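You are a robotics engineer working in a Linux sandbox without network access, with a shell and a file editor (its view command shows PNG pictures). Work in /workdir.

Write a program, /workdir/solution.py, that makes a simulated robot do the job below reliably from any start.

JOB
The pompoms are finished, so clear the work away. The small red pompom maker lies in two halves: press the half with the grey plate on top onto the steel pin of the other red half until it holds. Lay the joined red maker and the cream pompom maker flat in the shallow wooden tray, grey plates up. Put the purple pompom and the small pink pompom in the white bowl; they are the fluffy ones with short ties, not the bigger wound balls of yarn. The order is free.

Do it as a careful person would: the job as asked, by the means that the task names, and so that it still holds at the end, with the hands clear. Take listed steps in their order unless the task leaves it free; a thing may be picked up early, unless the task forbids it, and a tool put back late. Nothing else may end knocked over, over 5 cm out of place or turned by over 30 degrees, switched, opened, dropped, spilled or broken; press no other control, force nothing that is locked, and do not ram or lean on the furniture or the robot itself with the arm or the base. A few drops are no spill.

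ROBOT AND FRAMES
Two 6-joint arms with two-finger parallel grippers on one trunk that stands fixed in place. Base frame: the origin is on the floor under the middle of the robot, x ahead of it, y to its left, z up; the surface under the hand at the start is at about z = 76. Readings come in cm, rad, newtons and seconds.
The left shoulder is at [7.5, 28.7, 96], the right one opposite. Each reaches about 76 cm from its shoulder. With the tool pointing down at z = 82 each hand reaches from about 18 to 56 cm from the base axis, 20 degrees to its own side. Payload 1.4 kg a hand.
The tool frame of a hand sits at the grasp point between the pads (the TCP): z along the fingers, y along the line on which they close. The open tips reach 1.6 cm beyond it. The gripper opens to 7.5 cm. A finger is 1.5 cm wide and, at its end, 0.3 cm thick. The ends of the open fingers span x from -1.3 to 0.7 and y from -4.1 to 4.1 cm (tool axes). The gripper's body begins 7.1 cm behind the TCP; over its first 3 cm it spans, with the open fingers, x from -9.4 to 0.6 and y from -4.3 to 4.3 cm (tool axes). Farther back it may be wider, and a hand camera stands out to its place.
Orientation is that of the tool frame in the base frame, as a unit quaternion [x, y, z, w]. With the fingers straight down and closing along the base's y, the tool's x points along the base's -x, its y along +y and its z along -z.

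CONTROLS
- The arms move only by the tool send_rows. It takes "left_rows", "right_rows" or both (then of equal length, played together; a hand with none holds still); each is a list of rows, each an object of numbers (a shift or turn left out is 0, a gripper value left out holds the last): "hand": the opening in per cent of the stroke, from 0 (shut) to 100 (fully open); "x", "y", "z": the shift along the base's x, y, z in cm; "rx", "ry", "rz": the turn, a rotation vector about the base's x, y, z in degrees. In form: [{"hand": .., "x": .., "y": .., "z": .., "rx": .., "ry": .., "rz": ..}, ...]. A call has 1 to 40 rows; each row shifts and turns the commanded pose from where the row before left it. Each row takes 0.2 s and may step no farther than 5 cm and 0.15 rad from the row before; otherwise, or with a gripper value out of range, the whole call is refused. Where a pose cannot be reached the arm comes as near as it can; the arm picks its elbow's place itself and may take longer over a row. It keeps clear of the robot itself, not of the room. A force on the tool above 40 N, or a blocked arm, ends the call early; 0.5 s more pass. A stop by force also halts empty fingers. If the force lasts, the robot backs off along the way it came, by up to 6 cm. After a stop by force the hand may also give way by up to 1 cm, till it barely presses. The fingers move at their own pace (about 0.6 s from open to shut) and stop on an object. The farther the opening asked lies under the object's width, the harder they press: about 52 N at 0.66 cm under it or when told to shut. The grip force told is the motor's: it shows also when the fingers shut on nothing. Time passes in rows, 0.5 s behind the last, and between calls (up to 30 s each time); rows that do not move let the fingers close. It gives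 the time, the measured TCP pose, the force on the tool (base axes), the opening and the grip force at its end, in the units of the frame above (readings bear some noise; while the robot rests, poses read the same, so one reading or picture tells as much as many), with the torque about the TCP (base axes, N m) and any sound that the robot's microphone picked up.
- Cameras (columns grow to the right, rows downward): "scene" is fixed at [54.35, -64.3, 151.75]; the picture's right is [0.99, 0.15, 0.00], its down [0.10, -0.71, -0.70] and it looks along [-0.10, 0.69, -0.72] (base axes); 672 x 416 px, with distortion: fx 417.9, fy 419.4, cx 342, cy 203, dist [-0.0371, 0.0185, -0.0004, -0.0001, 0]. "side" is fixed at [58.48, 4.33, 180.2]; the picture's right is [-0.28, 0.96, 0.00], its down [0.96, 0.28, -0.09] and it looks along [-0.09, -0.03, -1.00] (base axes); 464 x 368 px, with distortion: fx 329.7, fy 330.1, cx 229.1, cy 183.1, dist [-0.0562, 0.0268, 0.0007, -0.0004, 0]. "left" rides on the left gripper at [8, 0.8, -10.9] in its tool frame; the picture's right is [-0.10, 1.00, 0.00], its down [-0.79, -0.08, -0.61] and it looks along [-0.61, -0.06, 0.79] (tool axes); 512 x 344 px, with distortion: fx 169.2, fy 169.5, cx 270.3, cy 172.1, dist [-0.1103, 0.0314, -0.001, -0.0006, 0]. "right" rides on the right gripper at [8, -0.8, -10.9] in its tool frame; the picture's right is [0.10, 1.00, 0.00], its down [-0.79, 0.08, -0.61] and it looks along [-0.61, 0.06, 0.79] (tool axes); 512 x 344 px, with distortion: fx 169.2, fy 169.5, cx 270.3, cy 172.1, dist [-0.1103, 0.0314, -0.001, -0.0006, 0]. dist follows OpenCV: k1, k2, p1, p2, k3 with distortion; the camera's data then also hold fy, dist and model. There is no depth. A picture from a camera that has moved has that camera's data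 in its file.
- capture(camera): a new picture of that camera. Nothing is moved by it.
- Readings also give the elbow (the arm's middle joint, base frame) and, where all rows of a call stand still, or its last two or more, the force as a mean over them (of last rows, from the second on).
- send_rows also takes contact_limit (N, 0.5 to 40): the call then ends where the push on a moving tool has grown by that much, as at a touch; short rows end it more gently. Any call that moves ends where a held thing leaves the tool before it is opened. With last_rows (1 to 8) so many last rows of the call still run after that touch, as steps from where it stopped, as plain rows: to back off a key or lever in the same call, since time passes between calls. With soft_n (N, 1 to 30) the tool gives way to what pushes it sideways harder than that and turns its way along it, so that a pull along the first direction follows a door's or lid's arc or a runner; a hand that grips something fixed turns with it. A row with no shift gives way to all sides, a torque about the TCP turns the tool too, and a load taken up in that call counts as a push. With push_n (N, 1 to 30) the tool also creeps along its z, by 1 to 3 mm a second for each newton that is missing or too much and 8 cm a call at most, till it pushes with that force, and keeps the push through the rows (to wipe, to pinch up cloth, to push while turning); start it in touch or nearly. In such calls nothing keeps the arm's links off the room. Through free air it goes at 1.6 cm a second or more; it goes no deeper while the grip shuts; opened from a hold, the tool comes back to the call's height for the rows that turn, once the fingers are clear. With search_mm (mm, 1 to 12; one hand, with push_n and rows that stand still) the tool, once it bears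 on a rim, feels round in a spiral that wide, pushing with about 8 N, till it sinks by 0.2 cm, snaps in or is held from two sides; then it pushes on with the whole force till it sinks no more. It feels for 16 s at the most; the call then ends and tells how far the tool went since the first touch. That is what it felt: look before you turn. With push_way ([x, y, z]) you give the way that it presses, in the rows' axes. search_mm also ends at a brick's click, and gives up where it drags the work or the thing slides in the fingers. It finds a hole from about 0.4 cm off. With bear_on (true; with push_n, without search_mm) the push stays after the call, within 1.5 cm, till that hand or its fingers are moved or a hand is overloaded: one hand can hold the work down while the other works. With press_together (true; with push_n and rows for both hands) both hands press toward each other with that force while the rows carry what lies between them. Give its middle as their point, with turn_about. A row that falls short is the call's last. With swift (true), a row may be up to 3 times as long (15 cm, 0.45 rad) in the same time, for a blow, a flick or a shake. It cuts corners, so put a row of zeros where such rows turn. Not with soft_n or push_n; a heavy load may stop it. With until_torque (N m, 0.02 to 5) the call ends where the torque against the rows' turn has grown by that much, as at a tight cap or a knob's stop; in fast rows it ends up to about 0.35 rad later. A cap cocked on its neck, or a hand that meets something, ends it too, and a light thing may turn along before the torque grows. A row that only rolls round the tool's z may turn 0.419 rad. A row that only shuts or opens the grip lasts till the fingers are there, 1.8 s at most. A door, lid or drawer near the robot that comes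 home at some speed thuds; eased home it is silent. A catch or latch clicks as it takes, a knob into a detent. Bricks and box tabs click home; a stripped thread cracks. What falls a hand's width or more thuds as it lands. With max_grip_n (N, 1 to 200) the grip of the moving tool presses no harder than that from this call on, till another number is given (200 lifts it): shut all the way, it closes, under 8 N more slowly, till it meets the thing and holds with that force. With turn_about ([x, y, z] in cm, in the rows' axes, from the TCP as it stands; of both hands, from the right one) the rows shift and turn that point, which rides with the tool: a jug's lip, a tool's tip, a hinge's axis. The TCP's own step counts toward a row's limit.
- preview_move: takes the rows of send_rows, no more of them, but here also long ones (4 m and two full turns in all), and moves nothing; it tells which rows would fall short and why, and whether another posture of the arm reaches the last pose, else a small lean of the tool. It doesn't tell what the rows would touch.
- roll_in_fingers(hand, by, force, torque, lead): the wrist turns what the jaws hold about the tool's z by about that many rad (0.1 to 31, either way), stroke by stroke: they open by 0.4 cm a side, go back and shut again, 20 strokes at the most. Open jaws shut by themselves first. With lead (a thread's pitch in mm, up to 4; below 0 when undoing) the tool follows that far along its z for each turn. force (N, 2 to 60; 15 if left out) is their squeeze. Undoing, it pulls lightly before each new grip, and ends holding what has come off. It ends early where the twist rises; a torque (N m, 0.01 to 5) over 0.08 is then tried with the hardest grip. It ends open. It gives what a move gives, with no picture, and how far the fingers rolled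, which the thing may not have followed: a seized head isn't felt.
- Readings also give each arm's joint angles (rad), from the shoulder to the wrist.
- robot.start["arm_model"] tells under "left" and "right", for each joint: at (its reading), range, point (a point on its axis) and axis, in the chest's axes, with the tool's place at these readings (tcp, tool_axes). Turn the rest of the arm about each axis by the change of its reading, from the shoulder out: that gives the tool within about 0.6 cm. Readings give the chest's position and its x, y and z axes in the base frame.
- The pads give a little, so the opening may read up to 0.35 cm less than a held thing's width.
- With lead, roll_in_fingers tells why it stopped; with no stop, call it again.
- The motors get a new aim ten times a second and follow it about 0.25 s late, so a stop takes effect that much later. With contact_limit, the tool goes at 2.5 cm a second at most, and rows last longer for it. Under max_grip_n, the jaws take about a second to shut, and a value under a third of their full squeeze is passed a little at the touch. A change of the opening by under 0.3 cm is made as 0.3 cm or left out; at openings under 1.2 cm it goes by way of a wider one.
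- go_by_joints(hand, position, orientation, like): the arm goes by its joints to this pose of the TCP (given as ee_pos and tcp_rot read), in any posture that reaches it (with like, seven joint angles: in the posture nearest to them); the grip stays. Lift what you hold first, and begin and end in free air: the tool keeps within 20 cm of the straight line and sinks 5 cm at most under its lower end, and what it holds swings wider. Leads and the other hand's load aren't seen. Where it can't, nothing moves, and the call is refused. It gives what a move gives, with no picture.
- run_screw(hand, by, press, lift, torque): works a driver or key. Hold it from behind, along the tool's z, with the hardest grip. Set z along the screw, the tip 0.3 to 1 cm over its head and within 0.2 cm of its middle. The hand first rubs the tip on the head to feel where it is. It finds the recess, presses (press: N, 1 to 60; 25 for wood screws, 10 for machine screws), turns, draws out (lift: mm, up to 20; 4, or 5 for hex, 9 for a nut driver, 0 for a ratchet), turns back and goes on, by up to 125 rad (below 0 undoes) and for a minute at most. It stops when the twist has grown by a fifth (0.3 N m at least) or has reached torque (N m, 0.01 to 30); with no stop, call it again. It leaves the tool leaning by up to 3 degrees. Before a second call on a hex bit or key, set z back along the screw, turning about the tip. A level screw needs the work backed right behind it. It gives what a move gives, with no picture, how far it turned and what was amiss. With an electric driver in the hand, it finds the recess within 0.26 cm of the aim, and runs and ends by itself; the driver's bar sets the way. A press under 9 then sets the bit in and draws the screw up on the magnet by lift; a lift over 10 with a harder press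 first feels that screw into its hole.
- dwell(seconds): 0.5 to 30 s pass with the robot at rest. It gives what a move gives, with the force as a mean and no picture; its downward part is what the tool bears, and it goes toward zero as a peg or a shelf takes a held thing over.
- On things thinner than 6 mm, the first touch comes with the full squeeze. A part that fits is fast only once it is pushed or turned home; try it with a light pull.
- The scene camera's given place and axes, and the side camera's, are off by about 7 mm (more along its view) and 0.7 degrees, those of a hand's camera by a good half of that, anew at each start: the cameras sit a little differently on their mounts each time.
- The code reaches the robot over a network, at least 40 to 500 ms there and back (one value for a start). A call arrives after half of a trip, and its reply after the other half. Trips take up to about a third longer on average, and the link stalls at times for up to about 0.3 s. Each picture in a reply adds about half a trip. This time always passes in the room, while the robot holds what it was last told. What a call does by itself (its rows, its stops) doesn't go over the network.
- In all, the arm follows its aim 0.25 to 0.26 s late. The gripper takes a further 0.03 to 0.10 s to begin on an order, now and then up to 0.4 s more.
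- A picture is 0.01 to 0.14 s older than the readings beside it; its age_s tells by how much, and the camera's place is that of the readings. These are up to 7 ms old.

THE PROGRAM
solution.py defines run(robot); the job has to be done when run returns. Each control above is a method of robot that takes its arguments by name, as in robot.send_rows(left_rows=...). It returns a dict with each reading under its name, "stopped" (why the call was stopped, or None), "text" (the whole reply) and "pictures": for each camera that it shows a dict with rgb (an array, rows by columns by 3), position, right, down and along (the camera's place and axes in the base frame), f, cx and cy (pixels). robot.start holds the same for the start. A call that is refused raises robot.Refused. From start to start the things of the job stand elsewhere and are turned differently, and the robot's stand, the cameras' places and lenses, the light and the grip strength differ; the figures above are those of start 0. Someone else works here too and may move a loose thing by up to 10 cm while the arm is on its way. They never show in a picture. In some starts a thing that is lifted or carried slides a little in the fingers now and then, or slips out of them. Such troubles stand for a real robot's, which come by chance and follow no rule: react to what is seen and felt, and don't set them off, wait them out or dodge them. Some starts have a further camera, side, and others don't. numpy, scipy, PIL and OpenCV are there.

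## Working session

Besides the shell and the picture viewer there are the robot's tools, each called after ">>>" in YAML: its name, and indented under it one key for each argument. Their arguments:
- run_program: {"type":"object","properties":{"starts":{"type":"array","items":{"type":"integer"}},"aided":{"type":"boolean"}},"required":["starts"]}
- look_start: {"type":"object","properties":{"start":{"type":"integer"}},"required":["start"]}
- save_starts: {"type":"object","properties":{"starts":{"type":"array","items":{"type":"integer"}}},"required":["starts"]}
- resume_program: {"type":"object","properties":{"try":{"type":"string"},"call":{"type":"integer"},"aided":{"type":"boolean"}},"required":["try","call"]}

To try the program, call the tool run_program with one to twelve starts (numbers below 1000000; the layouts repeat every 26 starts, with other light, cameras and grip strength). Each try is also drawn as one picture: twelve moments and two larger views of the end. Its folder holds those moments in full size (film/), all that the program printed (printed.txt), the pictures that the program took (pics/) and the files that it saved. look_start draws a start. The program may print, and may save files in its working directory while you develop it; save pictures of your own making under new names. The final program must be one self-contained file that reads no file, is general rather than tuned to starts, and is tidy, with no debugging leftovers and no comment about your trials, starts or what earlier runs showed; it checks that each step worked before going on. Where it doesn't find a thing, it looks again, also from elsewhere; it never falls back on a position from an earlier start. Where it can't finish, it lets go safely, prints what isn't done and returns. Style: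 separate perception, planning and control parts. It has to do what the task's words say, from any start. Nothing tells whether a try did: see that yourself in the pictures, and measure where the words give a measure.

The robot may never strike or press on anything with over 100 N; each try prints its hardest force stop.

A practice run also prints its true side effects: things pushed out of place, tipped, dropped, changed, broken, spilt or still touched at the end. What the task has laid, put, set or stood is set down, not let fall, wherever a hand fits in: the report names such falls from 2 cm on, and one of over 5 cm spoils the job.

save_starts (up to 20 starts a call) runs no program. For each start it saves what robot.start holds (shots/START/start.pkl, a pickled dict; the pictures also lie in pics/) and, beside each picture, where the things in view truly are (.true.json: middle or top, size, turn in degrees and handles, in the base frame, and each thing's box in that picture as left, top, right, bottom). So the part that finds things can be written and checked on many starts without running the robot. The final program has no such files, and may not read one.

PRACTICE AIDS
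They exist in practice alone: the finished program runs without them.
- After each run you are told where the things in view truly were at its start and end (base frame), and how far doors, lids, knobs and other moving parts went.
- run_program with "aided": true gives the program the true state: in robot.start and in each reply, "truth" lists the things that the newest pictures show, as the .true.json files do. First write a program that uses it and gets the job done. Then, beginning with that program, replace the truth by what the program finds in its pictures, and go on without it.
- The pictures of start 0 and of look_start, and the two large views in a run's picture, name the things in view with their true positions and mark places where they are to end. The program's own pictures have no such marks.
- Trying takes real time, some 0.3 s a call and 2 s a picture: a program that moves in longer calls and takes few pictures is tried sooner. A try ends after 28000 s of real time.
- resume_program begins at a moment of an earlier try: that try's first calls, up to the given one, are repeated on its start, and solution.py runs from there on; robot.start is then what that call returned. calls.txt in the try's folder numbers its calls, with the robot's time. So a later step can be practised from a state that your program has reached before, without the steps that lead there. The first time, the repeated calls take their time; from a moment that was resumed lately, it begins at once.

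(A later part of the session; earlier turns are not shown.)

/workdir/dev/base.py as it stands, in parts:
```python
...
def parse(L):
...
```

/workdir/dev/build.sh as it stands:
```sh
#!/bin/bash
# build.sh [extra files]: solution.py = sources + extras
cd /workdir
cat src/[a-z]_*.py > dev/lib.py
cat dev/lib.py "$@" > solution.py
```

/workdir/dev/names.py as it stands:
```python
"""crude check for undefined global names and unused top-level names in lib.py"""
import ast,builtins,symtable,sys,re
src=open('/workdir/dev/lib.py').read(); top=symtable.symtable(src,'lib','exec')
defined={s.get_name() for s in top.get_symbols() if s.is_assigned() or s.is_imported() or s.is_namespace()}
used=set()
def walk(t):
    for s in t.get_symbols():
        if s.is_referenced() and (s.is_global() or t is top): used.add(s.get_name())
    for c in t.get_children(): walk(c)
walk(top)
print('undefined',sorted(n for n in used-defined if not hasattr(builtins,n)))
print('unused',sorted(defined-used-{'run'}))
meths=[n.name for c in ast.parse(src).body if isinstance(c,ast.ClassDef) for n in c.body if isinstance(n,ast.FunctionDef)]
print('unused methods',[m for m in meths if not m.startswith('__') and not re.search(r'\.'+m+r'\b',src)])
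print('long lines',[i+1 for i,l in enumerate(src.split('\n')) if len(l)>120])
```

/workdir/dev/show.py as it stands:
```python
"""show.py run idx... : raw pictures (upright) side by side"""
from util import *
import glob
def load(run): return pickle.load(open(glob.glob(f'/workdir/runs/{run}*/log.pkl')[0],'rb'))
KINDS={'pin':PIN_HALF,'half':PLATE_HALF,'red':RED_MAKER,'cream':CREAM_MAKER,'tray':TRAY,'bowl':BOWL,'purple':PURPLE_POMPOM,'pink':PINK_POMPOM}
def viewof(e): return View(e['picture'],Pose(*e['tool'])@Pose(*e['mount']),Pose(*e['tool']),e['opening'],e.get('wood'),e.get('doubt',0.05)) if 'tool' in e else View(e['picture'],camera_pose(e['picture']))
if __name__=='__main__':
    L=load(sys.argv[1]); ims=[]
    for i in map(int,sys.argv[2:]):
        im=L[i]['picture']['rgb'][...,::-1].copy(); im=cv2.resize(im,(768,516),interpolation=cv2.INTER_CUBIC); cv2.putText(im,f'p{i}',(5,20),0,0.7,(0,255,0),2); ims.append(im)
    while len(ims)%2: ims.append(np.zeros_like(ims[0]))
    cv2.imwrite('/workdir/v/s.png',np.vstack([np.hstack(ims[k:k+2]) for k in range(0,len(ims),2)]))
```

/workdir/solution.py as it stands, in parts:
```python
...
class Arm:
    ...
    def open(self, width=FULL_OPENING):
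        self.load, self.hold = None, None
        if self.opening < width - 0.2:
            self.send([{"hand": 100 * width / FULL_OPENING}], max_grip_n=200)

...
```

View /workdir/v/s.png

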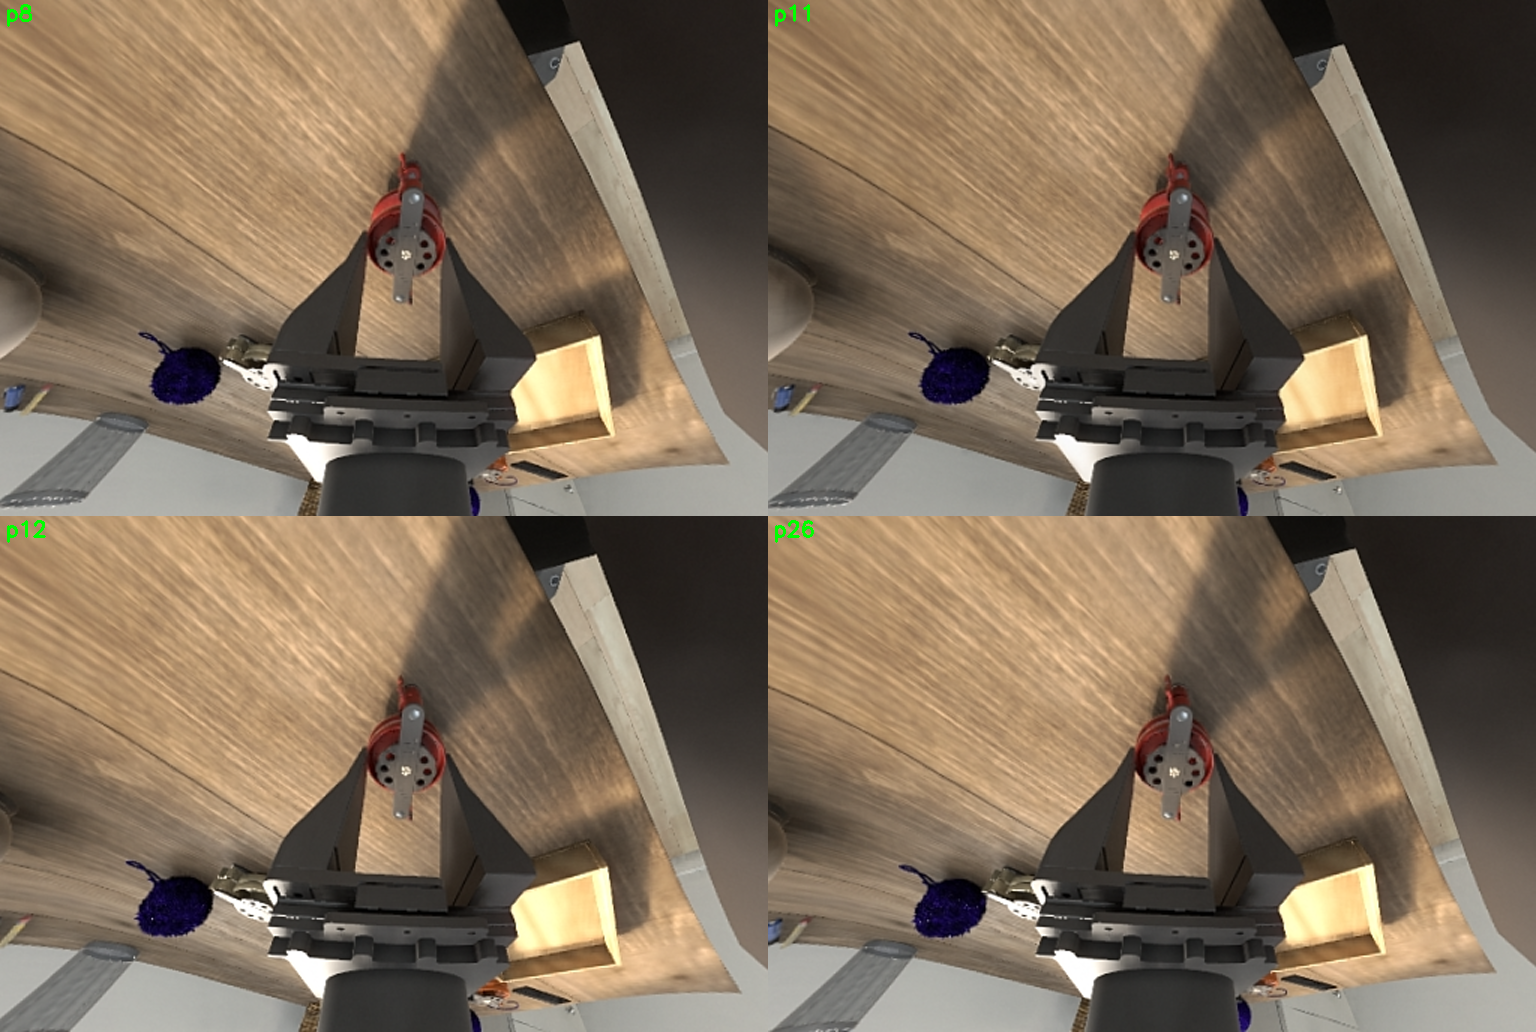

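```bash
cd /workdir && cat src/c_perception.py | sed -n 1,400p
```

```text
# ====================================================================================================== perception

LEAST_SCORE = 0.3


def camera_pose(picture):
    left, _, right = np.linalg.svd(np.array([picture[axis] for axis in ("right", "down", "along")], float).T)
    return Pose(left @ right, np.array(picture["position"], float))


class View:
    """A picture with its camera. Colours are taken relative to the table's wood, which removes any colour cast."""

    def __init__(self, picture, camera, tool=None, opening=FULL_OPENING, wood=None, tilt_doubt=0.005):
        self.camera, self.tool, self.tilt_doubt = camera, tool, tilt_doubt
        self.lens = np.array([[picture["f"], 0, picture["cx"]], [0, picture.get("fy", picture["f"]), picture["cy"]],
                              [0, 0, 1.0]])
        self.distortion = np.array(picture.get("dist", np.zeros(5)), float)
        self.rgb = picture["rgb"]
        self.size = np.array(self.rgb.shape[1::-1])
        self.free = np.ones(self.rgb.shape[:2], np.uint8)
        if tool is not None:
            for solid in hand_solids(opening):
                cv2.fillConvexPoly(self.free, cv2.convexHull(self.project(tool(solid)).round().astype(np.int32)), 0)
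            self.free = cv2.erode(self.free, np.ones((5, 5), np.uint8))
        self.wood = self._wood_colour(wood)
        red, green, blue = cv2.split((self.rgb / self.wood).astype(np.float32))
        brightness = (red + green + blue) / 3
        self.channels = np.dstack([brightness, red - green, blue - green, (green - blue) / (brightness + 0.15)])

    def level(self, turn):
        """Put the hand's tilt right, once something that lies flat has shown it."""
        self.camera, self.tool = self.camera.turned(turn, self.tool.pos), self.tool.turned(turn)
        self.tilt_doubt = 0.015

    def _wood_colour(self, known):
        """The table's colour in this picture; what the camera has shown of it before keeps other things out."""
        pixels = np.mgrid[2:self.size[0]:5, 2:self.size[1]:5].reshape(2, -1).T
        colours = self.rgb[pixels[:, 1], pixels[:, 0]] + 1.0
        brightness = colours.mean(axis=1)
        hues = colours / brightness[:, None]
        wood = ((self.rays(pixels)[:, 2] < 0) & (self.free[pixels[:, 1], pixels[:, 0]] > 0)
                & (np.abs(self.on_plane(pixels, TABLE_Z)[:, :2] - [55, 0]) < [30, 50]).all(axis=1)
                & (colours[:, 0] > 1.1 * colours[:, 2]) & (colours.max(axis=1) < 245))
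        if known is not None:
            wood &= length(hues - known / known.mean()) < 0.07
        if wood.sum() < 50:
            return colours.mean(axis=0) if known is None else known
        return np.median(hues[wood], axis=0) * np.median(brightness[wood])

    def project(self, points):
        local = (np.asarray(points, float) - self.camera.pos) @ self.camera.rot
        x, y = np.moveaxis(local[..., :2] / np.maximum(local[..., 2:], 1e-3), -1, 0).clip(-4, 4)
        k1, k2, p1, p2, k3 = self.distortion
        r2 = x * x + y * y
        gain = 1 + r2 * (k1 + r2 * (k2 + r2 * k3))
        bent = np.stack([x * gain + 2 * p1 * x * y + p2 * (r2 + 2 * x * x),
                         y * gain + 2 * p2 * x * y + p1 * (r2 + 2 * y * y)], axis=-1)
        return bent * np.diag(self.lens)[:2] + self.lens[:2, 2]

    def rays(self, pixels):
        pixels = np.asarray(pixels, float)
        flat = cv2.undistortPointsIter(pixels.reshape(-1, 1, 2), self.lens, self.distortion, None, None, (3, 30, 1e-9))
        return (np.c_[flat[:, 0], np.ones(len(flat))] @ self.camera.rot.T).reshape(pixels.shape[:-1] + (3,))

    def on_plane(self, pixels, z):
        rays = self.rays(pixels)
        return self.camera.pos + rays * ((z - self.camera.pos[2]) / (rays[..., 2:] - 1e-9))

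    def scale(self, point):
        """Pixels to the centimetre at this point."""
        return self.lens[0, 0] / max((point - self.camera.pos) @ self.camera.normal, 1.0)

    def shows(self, pixels):
        inside = ((pixels > 2) & (pixels < self.size - 3)).all(axis=-1)
        index = np.where(inside[..., None], pixels, 0).round().astype(int)
        return inside & (self.free[index[..., 1], index[..., 0]] > 0)

    def sample(self, pixels):
        grid = np.atleast_3d(pixels if pixels.ndim == 3 else pixels[None]).astype(np.float32)
        values = cv2.remap(self.channels, grid, None, cv2.INTER_CUBIC, borderMode=cv2.BORDER_REPLICATE)
        return values.reshape(pixels.shape[:-1] + (-1,))


def ramp(value, zero, one):
    return np.clip((value - zero) / (one - zero), 0, 1)


def colour_share(channels, colour):
    """How clearly these channel values have the colour, from 0 to 1."""
    brightness = channels[..., 0]
    red, blue = np.moveaxis(channels[..., 1:3] / (np.abs(brightness[..., None]) + 0.15), -1, 0)
    if colour == "red":
        plain = ramp(red, 0.1, 0.3) * ramp(blue, -0.14, -0.06) * ramp(blue - 0.3 * red, 0.12, 0.04)
        glaring = ramp(brightness, 1.0, 1.25) * ramp(red, 0.03, 0.09) * ramp(np.abs(blue - 0.15), 0.11, 0.06)
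        return np.maximum(plain, glaring)
    if colour == "pink":
        return ramp(red, 0.15, 0.3) * ramp(blue - 0.3 * red, -0.01, 0.08) * ramp(blue, 0.9, 0.7)
    if colour == "purple":
        return ramp(blue - red, 0.4, 0.7) * ramp(red, -0.12, -0.02)
    if colour == "grey":
        return ramp(blue - red, 0.05, 0.17) * ramp(red, 0.02, -0.04) * ramp(blue, 0.5, 0.35)
    if colour == "pale":
        return ramp(brightness, 0.6, 0.9) * ramp(np.abs(red), 0.3, 0.2)
    if colour == "orange":
        return ramp(red, 0.15, 0.3) * ramp(blue, 0.0, -0.1)
    return ramp(np.hypot(red, blue), 0.12, 0.07)


class Hull:
    """The outline of one convex piece in a picture."""

    def __init__(self, view, points):
        pixels = view.project(points)
        corners = cv2.convexHull(pixels.astype(np.float32), returnPoints=False).ravel()
        steps = np.roll(pixels[corners], -1, axis=0) - pixels[corners]
        self.corners = points[corners]
        self.lengths = length(steps) + 1e-9
        self.normals = steps[:, ::-1] * [1, -1] / self.lengths[:, None]
        self.offsets = (self.normals * pixels[corners]).sum(axis=1)
        self.width = (self.offsets - (pixels[corners] @ self.normals.T).min(axis=0)).min()

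    def distance(self, pixels):
        return (pixels @ self.normals.T - self.offsets).max(axis=1)

    def samples(self, spacing):
        ends = np.r_[0, np.cumsum(self.lengths)]
        count = int(np.clip(ends[-1] / spacing, 4, 300))
        places = (np.arange(count) + 0.5) * ends[-1] / count
        side = np.searchsorted(ends, places) - 1
        share = ((places - ends[side]) / self.lengths[side])[:, None]
        return self.corners[side] * (1 - share) + np.roll(self.corners, -1, axis=0)[side] * share, self.normals[side]


@dataclass
class Outline:
    """Points on the visible edges of a thing, with their outward normals in the picture and their kind of edge."""
    points: np.ndarray
    pixels: np.ndarray
    normals: np.ndarray
    edges: np.ndarray
    seen_share: float


def trace_pieces(view, pieces, pose, spacing):
    hulls = [Hull(view, pose(piece.points)) for piece in pieces]
    gap = min(1.5, 0.15 * view.scale(pose.pos))
    parts = []
    for piece, hull in zip(pieces, hulls):
        points, normals = hull.samples(spacing)
        pixels = view.project(points)
        edges = np.tile(np.array(piece.edge, float), (len(points), 1))
        keep, lower = np.full(len(points), piece.layer != MARK or hull.width > 2.5), np.full(len(points), np.inf)
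        for other, other_hull in zip(pieces, hulls):
            if other is piece or MARK in (piece.layer, other.layer):
                continue
            if other.layer >= piece.layer:
                keep &= other_hull.distance(pixels) > (gap / 2 if other.layer == piece.layer else 1.3 * gap)
            else:
                lower = np.minimum(lower, other_hull.distance(pixels))
        if piece.edge_on_lower:
            edges[lower < 0] = piece.edge_on_lower
        keep &= np.abs(lower) > gap
        parts.append((points[keep], pixels[keep], normals[keep], edges[keep]))
    return [np.vstack(column) for column in zip(*parts)]


def trace_strips(view, strips, pose):
    points = pose(strips.points)
    pixels = view.project(points)
    runs = view.project(pose(strips.points + 0.05 * strips.runs)) - pixels
    normals = runs[:, ::-1] * [1, -1] / (length(runs)[:, None] + 1e-9)
    widths = ((pixels - view.project(pose(strips.across))) * normals).sum(axis=1)
    facing = ((view.camera.pos - points) * (strips.facings @ pose.rot.T)).sum(axis=1) > 0
    eye, local = pose.inverse()(view.camera.pos), strips.points
    at_rim = local + (eye - local) * (TRAY_HEIGHT - local[:, 2:]) / max(eye[2] - TRAY_FLOOR, 1.0)
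    behind_wall = (local[:, 2] == TRAY_FLOOR) & (np.abs(at_rim[:, :2]) > TRAY_INNER).any(axis=1)
    keep = facing & ~behind_wall & (np.abs(widths) > np.where(strips.facings[:, 2] > 0, 1.5, 4.0))
    return points[keep], pixels[keep], (normals * np.sign(widths)[:, None])[keep], strips.edges[keep]


def trace(view, shape, pose, hidden_by=(), spacing=1.5):
    points, pixels, normals, edges = (trace_strips(view, shape, pose) if isinstance(shape, Strips)
                                      else trace_pieces(view, shape, pose, spacing))
    seen = view.shows(pixels) & ((points - view.camera.pos) @ view.camera.normal > 1)
    for hull in hidden_by:
        seen &= hull.distance(pixels) > 2.5
    return Outline(points[seen], pixels[seen], normals[seen], edges[seen], seen.mean() if len(seen) else 0.0)


def find_edges(view, outline, reach, blur):
    """For each outline point, how far along its normal the best edge lies (pixels) and how clear it is (0 to 1)."""
    span = max(1, round(2 * blur))
    steps = np.arange(-reach - 1 - span / 2, reach + 1.01 + span / 2, 0.5)
    values = view.sample(outline.pixels[:, None] + steps[:, None] * outline.normals[:, None])
    profile = np.einsum("nsc,nc->ns", values, outline.edges)
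    drop, steps = profile[:, :-2 * span] - profile[:, 2 * span:], steps[span:-span]
    best = 2 + np.argmax((drop * np.exp(-0.5 * (steps / reach) ** 2))[:, 2:-2], axis=1)
    around = np.take_along_axis(drop, best[:, None] + np.arange(-2, 3), axis=1)
    weights = np.maximum(around - 0.35 * around[:, 2:3], 0) + 1e-9
    return steps[best] + weights @ np.linspace(-1, 1, 5) / weights.sum(axis=1), around[:, 2].clip(0, 1)


@dataclass
class Match:
    """How well an outline lies on the picture's edges, on the whole and in its weakest fifth."""
    pose: Pose
    score: float = 0.0
    weakest: float = 0.0
    seen_share: float = 0.0


def fit_outline(view, shape, pose, prior, reaches, hidden_by=(), roughness=0.12):
    """Move the pose till the outline lies on the picture's edges. prior(pose) gives further errors, in deviations."""
    slack = max(0.8, roughness * min(view.scale(pose.pos), 15.0))
    for reach in reaches:
        outline = trace(view, shape, pose, hidden_by)
        if len(outline.points) < 12:
            return Match(pose)
        offsets, clarity = find_edges(view, outline, reach, slack / 3)
        targets = outline.pixels + offsets[:, None] * outline.normals
        local = pose.inverse()(outline.points)
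        deviation = max(0.3, reach / 4)

        def errors(step, base):
            moved = base.turned(rotation(step[:3])).shifted(step[3:])
            return np.r_[((view.project(moved(local)) - targets) * outline.normals).sum(axis=1), prior(moved)]

        for _ in range(3):
            now = errors(np.zeros(6), pose)
            slopes = np.array([(errors(1e-4 * axis, pose) - now) / 1e-4 for axis in np.eye(6)]).T
            weights = np.ones(len(now))
            weights[:len(local)] = clarity / (1 + (now[:len(local)] / (1.5 * deviation)) ** 2) / (4 * deviation ** 2)
            weighted = slopes.T * weights
            step = -np.linalg.solve(weighted @ slopes + 1e-3 * np.eye(6), weighted @ now)
            pose = pose.turned(rotation(step[:3])).shifted(step[3:])
    outline = trace(view, shape, pose, hidden_by)
    if len(outline.points) < 12:
        return Match(pose)
    offsets, clarity = find_edges(view, outline, max(2.0, slack), slack / 3)
    hits = (clarity * np.exp(-0.5 * (offsets / slack) ** 2))[np.argsort(heading(outline.points - pose.pos))]
    fifths = np.convolve(np.tile(hits, 2), np.ones(len(hits) // 5), "valid") / (len(hits) // 5)
    return Match(pose, float(hits.mean()), float(fifths.min()), outline.seen_share)


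def find_mount(picture, tool, opening):
    """Where a hand's camera really sits in the tool's frame, told by the outline of the fingers."""
    view = View(picture, camera_pose(picture))
    fingers = [Piece(solid, 0, SHADED_EDGE) for solid in finger_solids(opening, FINGER_SECTIONS[:4])]
    match = fit_outline(view, fingers, tool, near_prior(tool, 0.002, 0.4), (10, 10, 7, 4, 3, 2, 2))
    return (match.pose if match.score > 0.2 else tool).inverse() @ view.camera


def near_prior(expected, turn, shift):
    return lambda pose: np.r_[rotation_vector(expected.rot.T @ pose.rot) / turn,
                              expected.rot.T @ (pose.pos - expected.pos) / shift]


def align_roughly(view, kind, pose, span, yaws, hidden_by=()):
    """Try shifts of up to span (cm) at each yaw, and give the pose whose outline has the most contrast."""
    middle = pose.pos + kind.height / 2 * UP
    scale = view.scale(middle)
    step = max(1.0, 0.17 * scale)
    count = int(min(span * scale / step, 9)) + 1
    shifts = step * np.mgrid[-count:count + 1, -count:count + 1].reshape(2, -1).T
    best_contrast, best = -np.inf, pose
    for yaw in yaws:
        turned = Pose.flat(*pose.pos, yaw)
        outline = trace(view, kind.shape, turned, hidden_by, spacing=2 * step)
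        if len(outline.points) < 8:
            continue
        pixels = outline.pixels + shifts[:, None]
        across = view.sample(pixels - step * outline.normals) - view.sample(pixels + step * outline.normals)
        contrast = np.einsum("snc,nc->sn", across, outline.edges).clip(-0.5, 2.0).mean(axis=1)
        if contrast.max() > best_contrast:
            place = view.on_plane(view.project(middle) + shifts[contrast.argmax()], middle[2])
            best_contrast, best = contrast.max(), turned.shifted(place - middle)
    return best


def resting_prior(view, start):
    """A thing rests on the table, as far as the camera's place is known. A hand's camera errs about the fingertips."""
    foot, doubt = (start.pos, 0.2) if view.tool is None else (np.r_[view.tool.pos[:2], TABLE_Z + 0.3], 0.5)
    return lambda pose: np.r_[pose.normal[:2] / view.tilt_doubt, pose.normal @ (pose.pos - foot) / doubt,
                              wrap(pose.yaw - start.yaw) / 0.5, (pose.pos - start.pos) / 3.0]


@dataclass
class Sighting:
    """A thing found in a picture. The turn about the fingertips, which set it upright, is a hand's error of tilt."""
    pose: Pose
    score: float
    seen_share: float
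    turn: np.ndarray


def best_of(sightings):
    return max(sightings, key=lambda sighting: sighting.score)


def share_at(view, pixels, colour, hidden_by=(), unseen=1.0):
    seen = view.shows(pixels)
    for hull in hidden_by:
        seen &= hull.distance(pixels) > 1
    return colour_share(view.sample(pixels[seen]), colour).mean() if seen.any() else unseen


def colour_fit(view, kind, pose, hidden_by=()):
    """Whether the thing's colours are where they belong."""
    return np.prod([ramp(share_at(view, view.project(pose(points)), colour, hidden_by), 0.15, 0.55)
                    for colour, points in kind.swatches])


def confinement(view, kind, pose, hidden_by=()):
    """Whether the thing's colours end where it ends, unlike those of a bigger thing."""
    outline = trace(view, kind.shape, pose, hidden_by)
    beyond = outline.pixels + outline.normals * (0.4 * view.scale(pose.pos) + 0.8)
    return np.prod([ramp(share_at(view, beyond, colour, [*hidden_by, *cover(view, kind, pose)], 0.0), 0.6, 0.2)
                    for colour in kind.confined])


def match_resting(view, kind, guess, yaws, hidden_by=(), wary=False):
    """The thing at about the guessed place. A wary match also rules out bigger things of the same colours."""
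    fills_picture = kind in (TRAY, BOWL) and view.tool is not None
    if fills_picture:
        start, reaches = guess, (30, 24, 18, 12, 8, 5, 3, 2)
    else:
        start = align_roughly(view, kind, guess, 1.5, yaws, hidden_by)
        wide = np.clip(0.55 * view.scale(start.pos), 2.5, 8.0)
        reaches = (wide, 0.75 * wide + 0.5, 0.4 * wide + 1.2, 2.0, 2.0)
    roughness = 0.3 if kind.form == "pompom" else 0.12
    match = fit_outline(view, kind.shape, start, resting_prior(view, start), reaches, hidden_by, roughness)
    raw = match.pose
    turn = uprighting(raw.normal)
    level = raw.turned(turn, None if view.tool is None else view.tool.pos)
    plausible = ramp(raw.tilt, 0.3, 0.18) * np.interp(level.pos[2] - TABLE_Z, [-3.3, -2.3, 2.8, 3.8], [0, 1, 1, 0])
    seen_enough = ramp(match.seen_share, *((0.3, 0.9) if view.tool is None else (0.12, 0.35)))
    score = match.score * colour_fit(view, kind, raw, hidden_by) * seen_enough * plausible
    if wary:
        score *= confinement(view, kind, raw, hidden_by)
    if fills_picture:
        score *= np.interp(match.weakest, [0.0, 0.35], [0.4, 1.0])
    yaw = 0.0 if kind.half_length == 0 else guess.yaw + wrap(level.yaw - guess.yaw, np.pi)
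    return Sighting(Pose.flat(*level.pos, yaw), float(score), match.seen_share, turn)


class TopView:
    """A picture laid out flat, at some height over the part of the table that the arms can reach."""
    STEP = 0.3
    GRID = np.moveaxis(np.mgrid[12:84:STEP, -62:62:STEP], 0, -1)

    def __init__(self, view, height):
        self.points = np.dstack([self.GRID, np.full(self.GRID.shape[:2], TABLE_Z + height)])
        pixels = view.project(self.points)
        sight = self.points - view.camera.pos
        fine_enough = length(sight) < view.lens[0, 0] / 2.2
        self.seen = (view.shows(pixels) & (sight @ view.camera.normal > 1) & fine_enough).astype(np.float32)
        self.channels = view.sample(pixels)

    def mean_in_ring(self, values, inner, outer):
        half = int(outer / self.STEP) + 1
        distance = self.STEP * length(np.moveaxis(np.mgrid[-half:half + 1, -half:half + 1], 0, -1))
        kernel = ((distance >= inner) & (distance <= outer)).astype(np.float32)
        total = cv2.filter2D((values * self.seen).astype(np.float32), -1, kernel, borderType=cv2.BORDER_CONSTANT)
        seen = cv2.filter2D(self.seen, -1, kernel, borderType=cv2.BORDER_CONSTANT)
        return total / np.maximum(seen, 0.6 * kernel.sum())

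    def peaks(self, response, least, apart, count):
        response, found = response.copy(), []
        while len(found) < count and response.max() > least:
            found.append(np.unravel_index(response.argmax(), response.shape))
            response[length(self.GRID - self.GRID[found[-1]]) < apart] = 0
        return found


def blob_guesses(view, kind):
    """Places where a patch of the thing's colour and about its size stands out."""
    colour, points = ("red", [kind.middle]) if kind in (PLATE_HALF, RED_MAKER) else kind.swatches[0]
    top = TopView(view, points[0][2])
    share = colour_share(top.channels, colour)
    response = top.mean_in_ring(share, 0, kind.radius) - top.mean_in_ring(share, kind.radius + 1.0, kind.radius + 2.5)
    return [Pose.flat(*top.GRID[peak], TABLE_Z) for peak in top.peaks(response, 0.12, kind.radius + 2.0, 5)]


def ball_guesses(view, kind):
    """Places of round patches of a pompom's colour, each as far from the camera as its size tells."""
    patches = (colour_share(cv2.blur(view.channels, (5, 5)), kind.swatches[0][0]) > 0.4).astype(np.uint8) & view.free
    patches = cv2.morphologyEx(patches, cv2.MORPH_OPEN, cv2.getStructuringElement(cv2.MORPH_ELLIPSE, (9, 9)))
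    guesses = []
    for contour in cv2.findContours(patches, cv2.RETR_EXTERNAL, cv2.CHAIN_APPROX_NONE)[0]:
        rim = contour[:, 0][view.shows(contour + np.array([[3, 0], [-3, 0], [0, 3], [0, -3]])).all(axis=1)]
        if len(rim) > 30:
            rays = view.rays(rim)
            axis = np.linalg.lstsq(rays, length(rays), rcond=None)[0]
            middle = view.camera.pos + axis * kind.radius / np.sqrt(max(axis @ axis - 1, 1e-4))
            guesses.append(Pose.flat(*(middle - kind.middle)))
    return [guess for guess in guesses if abs(guess.pos[2] - TABLE_Z) < 5]


def tray_guesses(view):
```

```bash
cd /workdir && cat src/c_perception.py | sed -n 400,680p
```

```text
def tray_guesses(view):
    """Poses at which the brightness drops outward along all four sides of the tray's rim."""
    top = TopView(view, TRAY.height)
    brightness = cv2.GaussianBlur(np.log(np.abs(top.channels[..., 0]) + 0.15), (0, 0), 1.2)
    slope = np.dstack(np.gradient(brightness)) * cv2.erode(top.seen, np.ones((5, 5)))[..., None]
    yaws, responses = np.arange(0, np.pi, np.radians(3)), []
    half = int(length(TRAY_OUTER) / top.STEP) + 2
    for yaw in yaws:
        corners = Pose.flat(0, 0, 0, yaw)(prism(rectangle(*TRAY_OUTER), 0.0))[:, :2]
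        sides = []
        for a, b in zip(corners, np.roll(corners, -1, axis=0)):
            kernel = np.zeros((2 * half + 1, 2 * half + 1), np.float32)
            cv2.line(kernel, *(tuple(int(v) for v in (half + end[::-1] / top.STEP).round()) for end in (a, b)), 1.0)
            inward = -(a + b) / length(a + b)
            rise = (slope @ inward / 0.04).clip(0, 1).astype(np.float32)
            sides.append(cv2.filter2D(rise, -1, kernel / kernel.sum(), borderType=cv2.BORDER_CONSTANT))
        responses.append(np.mean(sides, axis=0) - 0.25 * np.std(sides, axis=0))
    best = np.argmax(responses, axis=0)
    return [Pose.flat(*top.GRID[peak], TABLE_Z, yaws[best[peak]])
            for peak in top.peaks(np.max(responses, axis=0), 0.35, 4.0, 3)]


def search(view, kind, hidden_by=()):
    """All that may be this kind of thing in the picture."""
    if kind is TRAY:
        return [refind(view, kind, guess @ Pose.flat(x, 0, 0), hidden_by)
                for guess in tray_guesses(view) for x in (-3.0, 0.0, 3.0)]
    yaws = np.arange(0, np.pi, np.pi / 15) if kind.form == "maker" else [0.0]
    guesses = blob_guesses(view, kind) + (ball_guesses(view, kind) if kind.form == "pompom" and view.tool else [])
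    return [match_resting(view, kind, guess, yaws, hidden_by, wary=True) for guess in guesses]


def refind(view, kind, expected, hidden_by=()):
    """The thing at about its expected pose."""
    turns = np.radians([0, -3, 3, -7, 7, -13, 13]) if kind.half_length else np.zeros(1)
    return match_resting(view, kind, expected, expected.yaw + turns, hidden_by)


def find_near(view, kind, expected, hidden_by=()):
    """The thing in a hand's picture, where it is expected or where it has been moved to; None if it does not show."""
    lifts = (0.0, 0.6, 1.2, -0.6) if kind.form == "maker" else (0.0,)
    best = best_of(refind(view, kind, expected.shifted(lift * UP), hidden_by) for lift in lifts)
    if best.score < (0.78 if kind in (TRAY, BOWL) else 0.55):
        others = search(view, kind, hidden_by)
        if kind in (TRAY, BOWL):
            others += [refind(view, kind, expected.shifted(distance * along(angle)), hidden_by)
                       for distance in (3.0, 7.5) for angle in np.radians(np.arange(0, 360, 45))]
        best = best_of([best] + [other for other in others if apart(other.pose, expected) < 18])
        if kind.half_length:
            best.pose = Pose.flat(*best.pose.pos, expected.yaw + wrap(best.pose.yaw - expected.yaw, np.pi))
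    return best if best.score > kind.least_score else None


def most_likely(views, kind, weight, least):
    """The place that the views agree on best, as the name of the steepest view that shows it well and the pose."""
    found = {name: search(view, kind) for name, view in views.items()}

    def backing(pose):
        return [max([other.score for other in others if apart(other.pose, pose) < 6], default=0.0)
                for others in found.values()]

    def worth(pose):
        return weight(pose) * (max(backing(pose)) + sum(backing(pose))) / 2

    def slant(pair):
        camera = views[pair[0]].camera
        return apart(camera, pair[1]) / (camera.pos[2] - TABLE_Z)

    best = max((sighting.pose for sightings in found.values() for sighting in sightings), key=worth, default=None)
    if best is None or worth(best) < least:
        return None, None
    return min([(name, sighting.pose) for name, sightings in found.items() for sighting in sightings
                if apart(sighting.pose, best) < 6 and sighting.score > 0.7 * max(backing(best))], key=slant)


def bareness(views):
    """A function that tells how surely the table is bare round a point, from 0 to 1."""
    tops = [TopView(view, 0.0) for view in views]
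    bare = np.max([top.mean_in_ring(colour_share(top.channels, "wood"), 0, 5.0) for top in tops], axis=0)
    return lambda point: bare[tuple(((point[:2] - TopView.GRID[0, 0]) / TopView.STEP).round().astype(int))]


def cover(view, kind, pose):
    """The parts of the picture that a thing hides."""
    return [Hull(view, pose(piece.points)) for piece in kind.shape if piece.layer != MARK]


def find_in_bowl(view, kind, bowl):
    """Where the pompom lies in the bowl, by its colour within the rim; None if it does not show there."""
    step = 0.25
    grid = np.mgrid[-7:7:step, -7:7:step].reshape(2, -1).T
    grid = grid[length(grid) < BOWL_INSIDE[-1, 0] - 0.5]
    pixels = view.project(bowl(np.c_[grid, np.full(len(grid), BOWL.height)]))
    share = colour_share(view.sample(pixels), kind.swatches[0][0]) * view.shows(pixels)
    if share.sum() * step ** 2 < 0.35 * kind.radius ** 2:
        return None
    foot = bowl.pos[2] + BOWL_INSIDE[1, 1]
    offset = (view.on_plane(share @ pixels / share.sum(), foot + kind.grip_height) - bowl.pos)[:2]
    offset *= min(1.0, (6.0 - kind.radius) / (length(offset) + 1e-9))
    return Pose.flat(*(bowl.pos[:2] + offset), foot)


def find_hold(view, kind, hold):
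    """A maker's hold as the hand's own picture shows it. A slide counts only where it fits clearly better."""
    expected = view.tool @ hold.inverse()
    best = fit_outline(view, kind.shape, expected, None, ())
    slides = [view.tool.rot @ [x, 0, z] for z in (0, 0.8) for x in (0, 0.7, -0.7)] + [-1.5 * UP]
    for slide, reaches, gain in [(0.0, (3, 2, 2), 0.06)] + [(slide, (7, 5, 3, 2, 2), 0.15) for slide in slides]:
        start = expected.shifted(slide)
        match = fit_outline(view, kind.shape, start, near_prior(start, 0.08, 0.4), reaches)
        if match.score > max(best.score + gain, 0.45):
            best = match
        if best.score > 0.65:
            break
    return best.pose.inverse() @ view.tool


def find_beneath(view, pin, plate):
    """The pin half, mostly hidden by the plate half that is held above it."""
    return fit_outline(view, PIN_HALF.shape, pin, near_prior(pin, 0.02, 0.4), (8, 6, 4, 3, 2, 2),
                       cover(view, PLATE_HALF, plate))


def is_left_behind(view, pin, maker):
    """Whether the pin half still lies on the table, while the hand should have the whole maker."""
    top = view.project(pin(lathe([(1.2, 1.5), (1.6, 1.5), (2.0, 1.5)])))
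    return share_at(view, top, "red", cover(view, RED_MAKER, maker), unseen=0.0) > 0.5


def is_half_only(kind, pose, floor):
    """Whether what was taken for the red maker has its plate as low as the plate half alone would."""
    return kind is RED_MAKER and pose.pos[2] < floor - 1.1


def is_stacked(world):
    return apart(world[PLATE_HALF], world[PIN_HALF]) < 4.0


def without(world, *kinds):
    return {kind: pose for kind, pose in world.items() if kind not in kinds}


class Scene:
    """What is known of the things. A hand's close look counts first, and shows how far off the fixed cameras are."""

    def __init__(self, bases):
        self.bases = np.array(bases)
        self.things = [PLATE_HALF, PIN_HALF, CREAM_MAKER, PURPLE_POMPOM, PINK_POMPOM]
        self.joined = False
        self.world = {}
        self.stowed = {}
        self.seen_only_by = {}
        self.camera_errors = defaultdict(lambda: [np.zeros(3)])
        self.doubted = []
        self.bareness = None

    @property
    def loose(self):
        return [kind for kind in self.things if kind not in self.stowed]

    def contents(self, home):
        return [kind for kind in self.stowed if HOMES[kind] is home]

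    def place(self, kind, pose):
        """Note a thing's pose; what lies in it goes along."""
        if kind in self.world and kind.half_length:
            pose = Pose.flat(*pose.pos, self.world[kind].yaw + wrap(pose.yaw - self.world[kind].yaw, np.pi))
        self.world[kind] = pose
        self.world.update({thing: pose @ self.stowed[thing] for thing in self.contents(kind)})

    def merge_halves(self, pose, joined):
        """The halves have become the red maker, though they may as yet only lie on each other."""
        self.joined = joined
        for half in (PLATE_HALF, PIN_HALF):
            self.things.remove(half)
            self.world.pop(half, None)
            self.seen_only_by.pop(half, None)
        self.things.insert(0, RED_MAKER)
        self.world[RED_MAKER] = pose

    def part_halves(self, pose):
        """The red maker has turned out to be the plate half alone."""
        self.things[:1] = [PLATE_HALF, PIN_HALF]
        self.world.pop(RED_MAKER, None)
        self.seen_only_by.pop(RED_MAKER, None)
        self.world[PLATE_HALF] = pose

    def doubt(self, kind):
        self.doubted.append((kind, self.world[kind]))

    def credit(self, kind, pose):
        """How far to believe a sighting: less out of reach, far from the last one, or where a close look failed."""
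        if kind.form == "maker" and any(apart(pose, self.world[thing]) < 3 for thing in self.contents(TRAY)):
            return 0.0
        distance = length((pose.pos - self.bases)[:, :2]).min()
        moved = apart(pose, self.world[kind]) if kind in self.world else 0.0
        doubts = sum(other is kind and apart(pose, place) < 5 for other, place in self.doubted)
        return ramp(distance, 84, 74) * (1.0 if moved < 18 else 0.7) * 0.8 ** doubts

    def camera_error(self, name):
        return np.median(self.camera_errors[name], axis=0)

    def survey(self, pictures):
        """Take in the fixed cameras' pictures, and give the things that they do not show."""
        views = {name: View(picture, camera_pose(picture).shifted(self.camera_error(name)))
                 for name, picture in pictures.items()}
        self.bareness = bareness(views.values())
        missing = []
        for kind in [TRAY, BOWL] + self.loose:
            name, pose = most_likely(views, kind, partial(self.credit, kind), LEAST_SCORE)
            if name is None:
                missing.append(kind)
            elif kind in self.seen_only_by or self.has_moved(kind, pose, 2.0):
                self.place(kind, Pose.flat(*pose.pos[:2], TABLE_Z, pose.yaw))
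                self.seen_only_by[kind] = name
        return missing

    def has_moved(self, kind, pose, distance):
        """Whether this pose is not the one that is known. What was last known to be in the air has fallen."""
        if kind not in self.world or apart(pose, self.world[kind]) > distance or self.world[kind].pos[2] > TABLE_Z + 2:
            return True
        return kind.half_length > 0 and abs(wrap(pose.yaw - self.world[kind].yaw, np.pi)) > 0.2

    def discover(self, view, kind):
        """Look for a thing anywhere in a hand's picture, and tell whether it shows."""
        _, pose = most_likely({"hand": view}, kind, partial(self.credit, kind), kind.least_score)
        if pose is not None:
            self.place(kind, Pose.flat(*pose.pos[:2], TABLE_Z, pose.yaw))
        return pose is not None

    def correct(self, kind, pose):
        """Note a close look's pose, and shift by its news what only the same fixed camera has shown."""
        name = self.seen_only_by.pop(kind, None)
        if name and apart(pose, self.world[kind]) < 7:
            before = self.camera_error(name)
            self.camera_errors[name].append(before + (pose.pos - self.world[kind].pos) * [1, 1, 0])
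            for other in [other for other, camera in self.seen_only_by.items() if camera == name]:
                self.place(other, self.world[other].shifted(self.camera_error(name) - before))
        self.place(kind, pose)

    def sight(self, view, kind, hidden_by=()):
        inside = [hull for thing in self.contents(kind) for hull in cover(view, thing, self.world[thing])]
        return find_near(view, kind, self.world[kind], [*hidden_by, *inside])

    def sight_neighbours(self, view, known, hidden_by):
        """Correct the places of the things round the hand, other than those known, where it has a good view of them."""
        for kind, pose in without(self.world, *known, *self.stowed).items():
            steep = view.camera.pos[2] - TABLE_Z - kind.height > 0.25 * apart(view.camera, pose)
            if steep and apart(pose, view.tool) < 17 + max(kind.radius, kind.half_length):
                wide = kind in self.seen_only_by and kind is not TRAY
                sighting = self.sight(view, kind, hidden_by) if wide else refind(view, kind, pose, hidden_by)
                if sighting and sighting.score > 0.6 and sighting.seen_share > 0.65 and apart(sighting.pose, pose) < 12:
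                    self.correct(kind, sighting.pose)

    def seems_home(self, kind):
        if kind not in HOMES:
            return False
        local = self.world[HOMES[kind]].inverse()(self.world[kind].pos)[:2]
        return (np.abs(local) < TRAY_INNER - 2).all() if HOMES[kind] is TRAY else length(local) < BOWL.radius

    def take_stock(self, view, kind):
        """Note whether the thing lies in its home as it should. The view has just shown that home and is level."""
        home = self.world[HOMES[kind]]
        self.stowed.pop(kind, None)
        self.seen_only_by.pop(kind, None)
        if kind.form == "pompom":
            pose, flat = find_in_bowl(view, kind, home), True
        else:
            sighting = find_near(view, kind, self.world.get(kind, home))
            pose = sighting and sighting.pose
            flat = sighting and length(rotation_vector(sighting.turn)) < 0.14 and pose.pos[2] < home.pos[2] + 1.6
        if pose and is_half_only(kind, pose, home.pos[2] + TRAY_FLOOR):
            self.part_halves(pose.shifted(JOINED_LIFT * UP))
        elif pose:
            self.place(kind, pose)
            if flat and self.seems_home(kind):
                self.stowed[kind] = home.inverse() @ self.world[kind]
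```

```bash
cd /workdir && cat dev/t36.py; cat dev/util.py; cat dev/ed.py; for r in runs/026_* runs/028_*; do echo $r $(grep -E "beneath" $r/trace.txt | awk '{printf "%s/%s ", $4, $0 ~ /toolz/ ? "" : ""}') $(grep -c "lowered, borne True off \[[^]]* 2\.[0-9]*\]" $r/trace.txt); done
```

```text
"""overlay of join pictures: t36.py run idx..."""
from show import *
L=load(sys.argv[1]); ims=[]
for i in map(int,sys.argv[2:]):
    e=L[i]; v=viewof(e); plate=v.tool@Pose(*e['hold']).inverse(); pin0=Pose(*e['world']['pin'])
    m=find_beneath(v,pin0,plate)
    pl=fit_outline(v,PLATE_HALF.shape,plate,near_prior(plate,0.08,0.4),(4,3,2,2,2)); pl0=fit_outline(v,PLATE_HALF.shape,plate,None,())
    R=v.tool.rot; B=np.array([np.cross(R[:,1],UP),R[:,1],UP])
    print(i,'score',round(m.score,2),'pin',m.pose.pos,'tilt',np.degrees(m.pose.normal[:2]),'plate refit %.2f/%.2f'%(pl.score,pl0.score),B@(pl.pose.pos-plate.pos),np.degrees(B[:2]@pl.pose.normal),np.degrees(B[:2]@plate.normal), 'true pin',e['truth']['pin'].get('centre'), 'half',e['truth']['half'].get('centre'))
    im=overlay(v,[(PLATE_HALF.shape,plate,()),(PIN_HALF.shape,m.pose,cover(v,PLATE_HALF,plate))],n=520); cv2.putText(im,f'p{i}',(5,20),0,0.7,(0,255,0),2); ims.append(im)
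while len(ims)%3: ims.append(np.zeros_like(ims[0]))
cv2.imwrite('/workdir/v/s.png',np.vstack([np.hstack(ims[k:k+3]) for k in range(0,len(ims),3)]))
import sys,pickle; sys.path.insert(0,'/workdir/dev'); sys.path.insert(0,'/workdir')
from lib import *; from mont import mont
cv2.setNumThreads(1); np.set_printoptions(precision=2,suppress=True,linewidth=170)
def toolof(r,side): return Pose(Rotation.from_quat(r[side+'_tcp_rot']).as_matrix(),np.array(r[side+'_ee_pos']))
def overlay(v,items,n=480,pad=12,gamma=0.75):
    uv=np.vstack([trace(v,pieces,pose).pixels for pieces,pose,_ in items]); c=(uv.min(0)+uv.max(0))/2; Z=n/(np.ptp(uv,axis=0).max()+pad)
    A=np.array([[Z,0,n/2-Z*c[0]],[0,Z,n/2-Z*c[1]]]); im=cv2.warpAffine(v.rgb[...,::-1].copy(),A,(n,n),flags=cv2.INTER_CUBIC)
    im=(255*(im/255.)**gamma).astype(np.uint8)
    for k,(pieces,pose,hid) in enumerate(items):
        o=trace(v,pieces,pose,hid)
        for a in o.pixels: cv2.circle(im,tuple(np.round(A@np.r_[a,1]).astype(int)),1,[(0,255,0),(255,255,0),(0,255,255)][k%3],-1)
    return im
def sub(path, old, new, count=1):
    path='/workdir/'+path; s=open(path).read(); assert old in s, (path, old[:70]); open(path,'w').write(s.replace(old,new,count))
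def between(path, start, end, new):
    """replace from start marker up to (not including) end marker; end None = end of file"""
    path='/workdir/'+path; s=open(path).read(); a=s.index(start); b=len(s) if end is None else s.index(end,a+1); open(path,'w').write(s[:a]+new+s[b:])
runs/026_start104 0.88/ 0.89/ 0.90/ 0.89/ 0.93/ 0.78/ 0
runs/026_start105 0.81/ 0.83/ 0.74/ 0
runs/026_start106 0.69/ 0.67/ 0
runs/026_start107 0.74/ 0.65/ 0
runs/026_start108 0.76/ 0.68/ 0.73/ 0.72/ 0.58/ 1
runs/026_start109 0.72/ 0.72/ 0.67/ 0.60/ 0.61/ 0.54/ 0.48/ 2
runs/026_start110 0.83/ 0.62/ 0
runs/026_start112 0.85/ 0.87/ 0.82/ 0
runs/026_start113 0.81/ 0.73/ 0.57/ 0
runs/026_start117 0.84/ 0.76/ 0.76/ 0.67/ 1
runs/026_start120 0.73/ 0.76/ 0.76/ 0.70/ 1
runs/026_start129 0.76/ 0.82/ 0.78/ 0
runs/028_start193173 0.82/ 0.83/ 0.86/ 0.77/ 0
runs/028_start267532 0.67/ 0.75/ 0.73/ 0.66/ 0
runs/028_start420416 0.69/ 0.80/ 0.69/ 0
runs/028_start424621 0.80/ 0.78/ 0.76/ 0.78/ 0.69/ 0
runs/028_start435507 0.86/ 0.85/ 0.79/ 1
runs/028_start49672 0.85/ 0.85/ 0.87/ 0.82/ 0
runs/028_start611166 0.92/ 0.94/ 0.93/ 0.83/ 0
runs/028_start633770 0.71/ 0.72/ 0.64/ 0.49/ 0
runs/028_start793664 0.88/ 0.88/ 0.84/ 0
runs/028_start799521 0.90/ 0.90/ 0.88/ 0.74/ 0
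runs/028_start88625 0.77/ 0.72/ 0.75/ 0.77/ 0.76/ 0.74/ 0.00/ 0.74/ 0.69/ 0.80/ 0.77/ 0.58/ 3
runs/028_start903407 0.79/ 0.78/ 0.83/ 0.75/ 1
```

```bash
cd /workdir && dev/build.sh && python3 dev/names.py; wc -l solution.py; python3 -c "import ast;ast.parse(open('solution.py').read());print('ok')"; grep -nE "open\(|pickle|truth|import |print\(|#" solution.py | grep -v "arm.open\|self.open\|def open" | cut -c1-170; sed -n 1,40p solution.py
```

```text
undefined []
unused []
unused methods []
long lines []
1993 solution.py
ok
5:import itertools
6:from collections import Counter, defaultdict
7:from contextlib import suppress
8:from dataclasses import dataclass
9:from functools import partial
11:import cv2
12:import numpy as np
13:from scipy.spatial.transform import Rotation
20:# ======================================================================================================== geometry
94:# ========================================================================================================== shapes
95:# A thing's outline is that of a few convex pieces. Its frame stands on the table under its middle, x along its length.
99:# How a picture's channels (brightness, red minus green, blue minus green, yellowness) drop outward across an edge.
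287:# The hand, in its tool frame. A finger's sections are (z, least x, thickness); its straight edge lies at FINGER_EDGE.
307:# ====================================================================================================== perception
985:# ======================================================================================================== planning
986:# A world maps each kind of thing to its pose. A hold is the pose of the tool in the frame of the thing it grips.
1435:# ========================================================================================================= control
1638:# ========================================================================================================= the job
1667:    # ---- looking
1746:    # ---- taking and putting
1839:    # ---- joining
1905:    # ---- the whole
1956:            print(f"Looking again: {setback}.")
1983:                print("Not done: the red halves are not joined and not in the tray.")
1985:                print(f"Not done: the {kind.name} is not in the {HOMES[kind].name}.")
1987:            print("Done: both makers lie in the tray and both pompoms in the bowl.")
"""Clear the pompom work away: join the red maker, lay both makers in the tray, put both pompoms in the bowl.

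The parts are geometry, shapes, perception, planning, control and the job itself. Lengths are in cm, angles in rad.
"""
import itertools
from collections import Counter, defaultdict
from contextlib import suppress
from dataclasses import dataclass
from functools import partial

import cv2
import numpy as np
from scipy.spatial.transform import Rotation

TABLE_Z = 76.0
UP = np.array([0.0, 0.0, 1.0])
SIDES = ("right", "left")


# ======================================================================================================== geometry

def rotation(vector):
    return cv2.Rodrigues(np.asarray(vector, float))[0]


def rotation_vector(matrix):
    return Rotation.from_matrix(matrix).as_rotvec()


def wrap(angle, period=2 * np.pi):
    return (angle + period / 2) % period - period / 2


def length(vector):
    return np.linalg.norm(vector, axis=-1)


def heading(vector):
    return np.arctan2(vector[..., 1], vector[..., 0])
```

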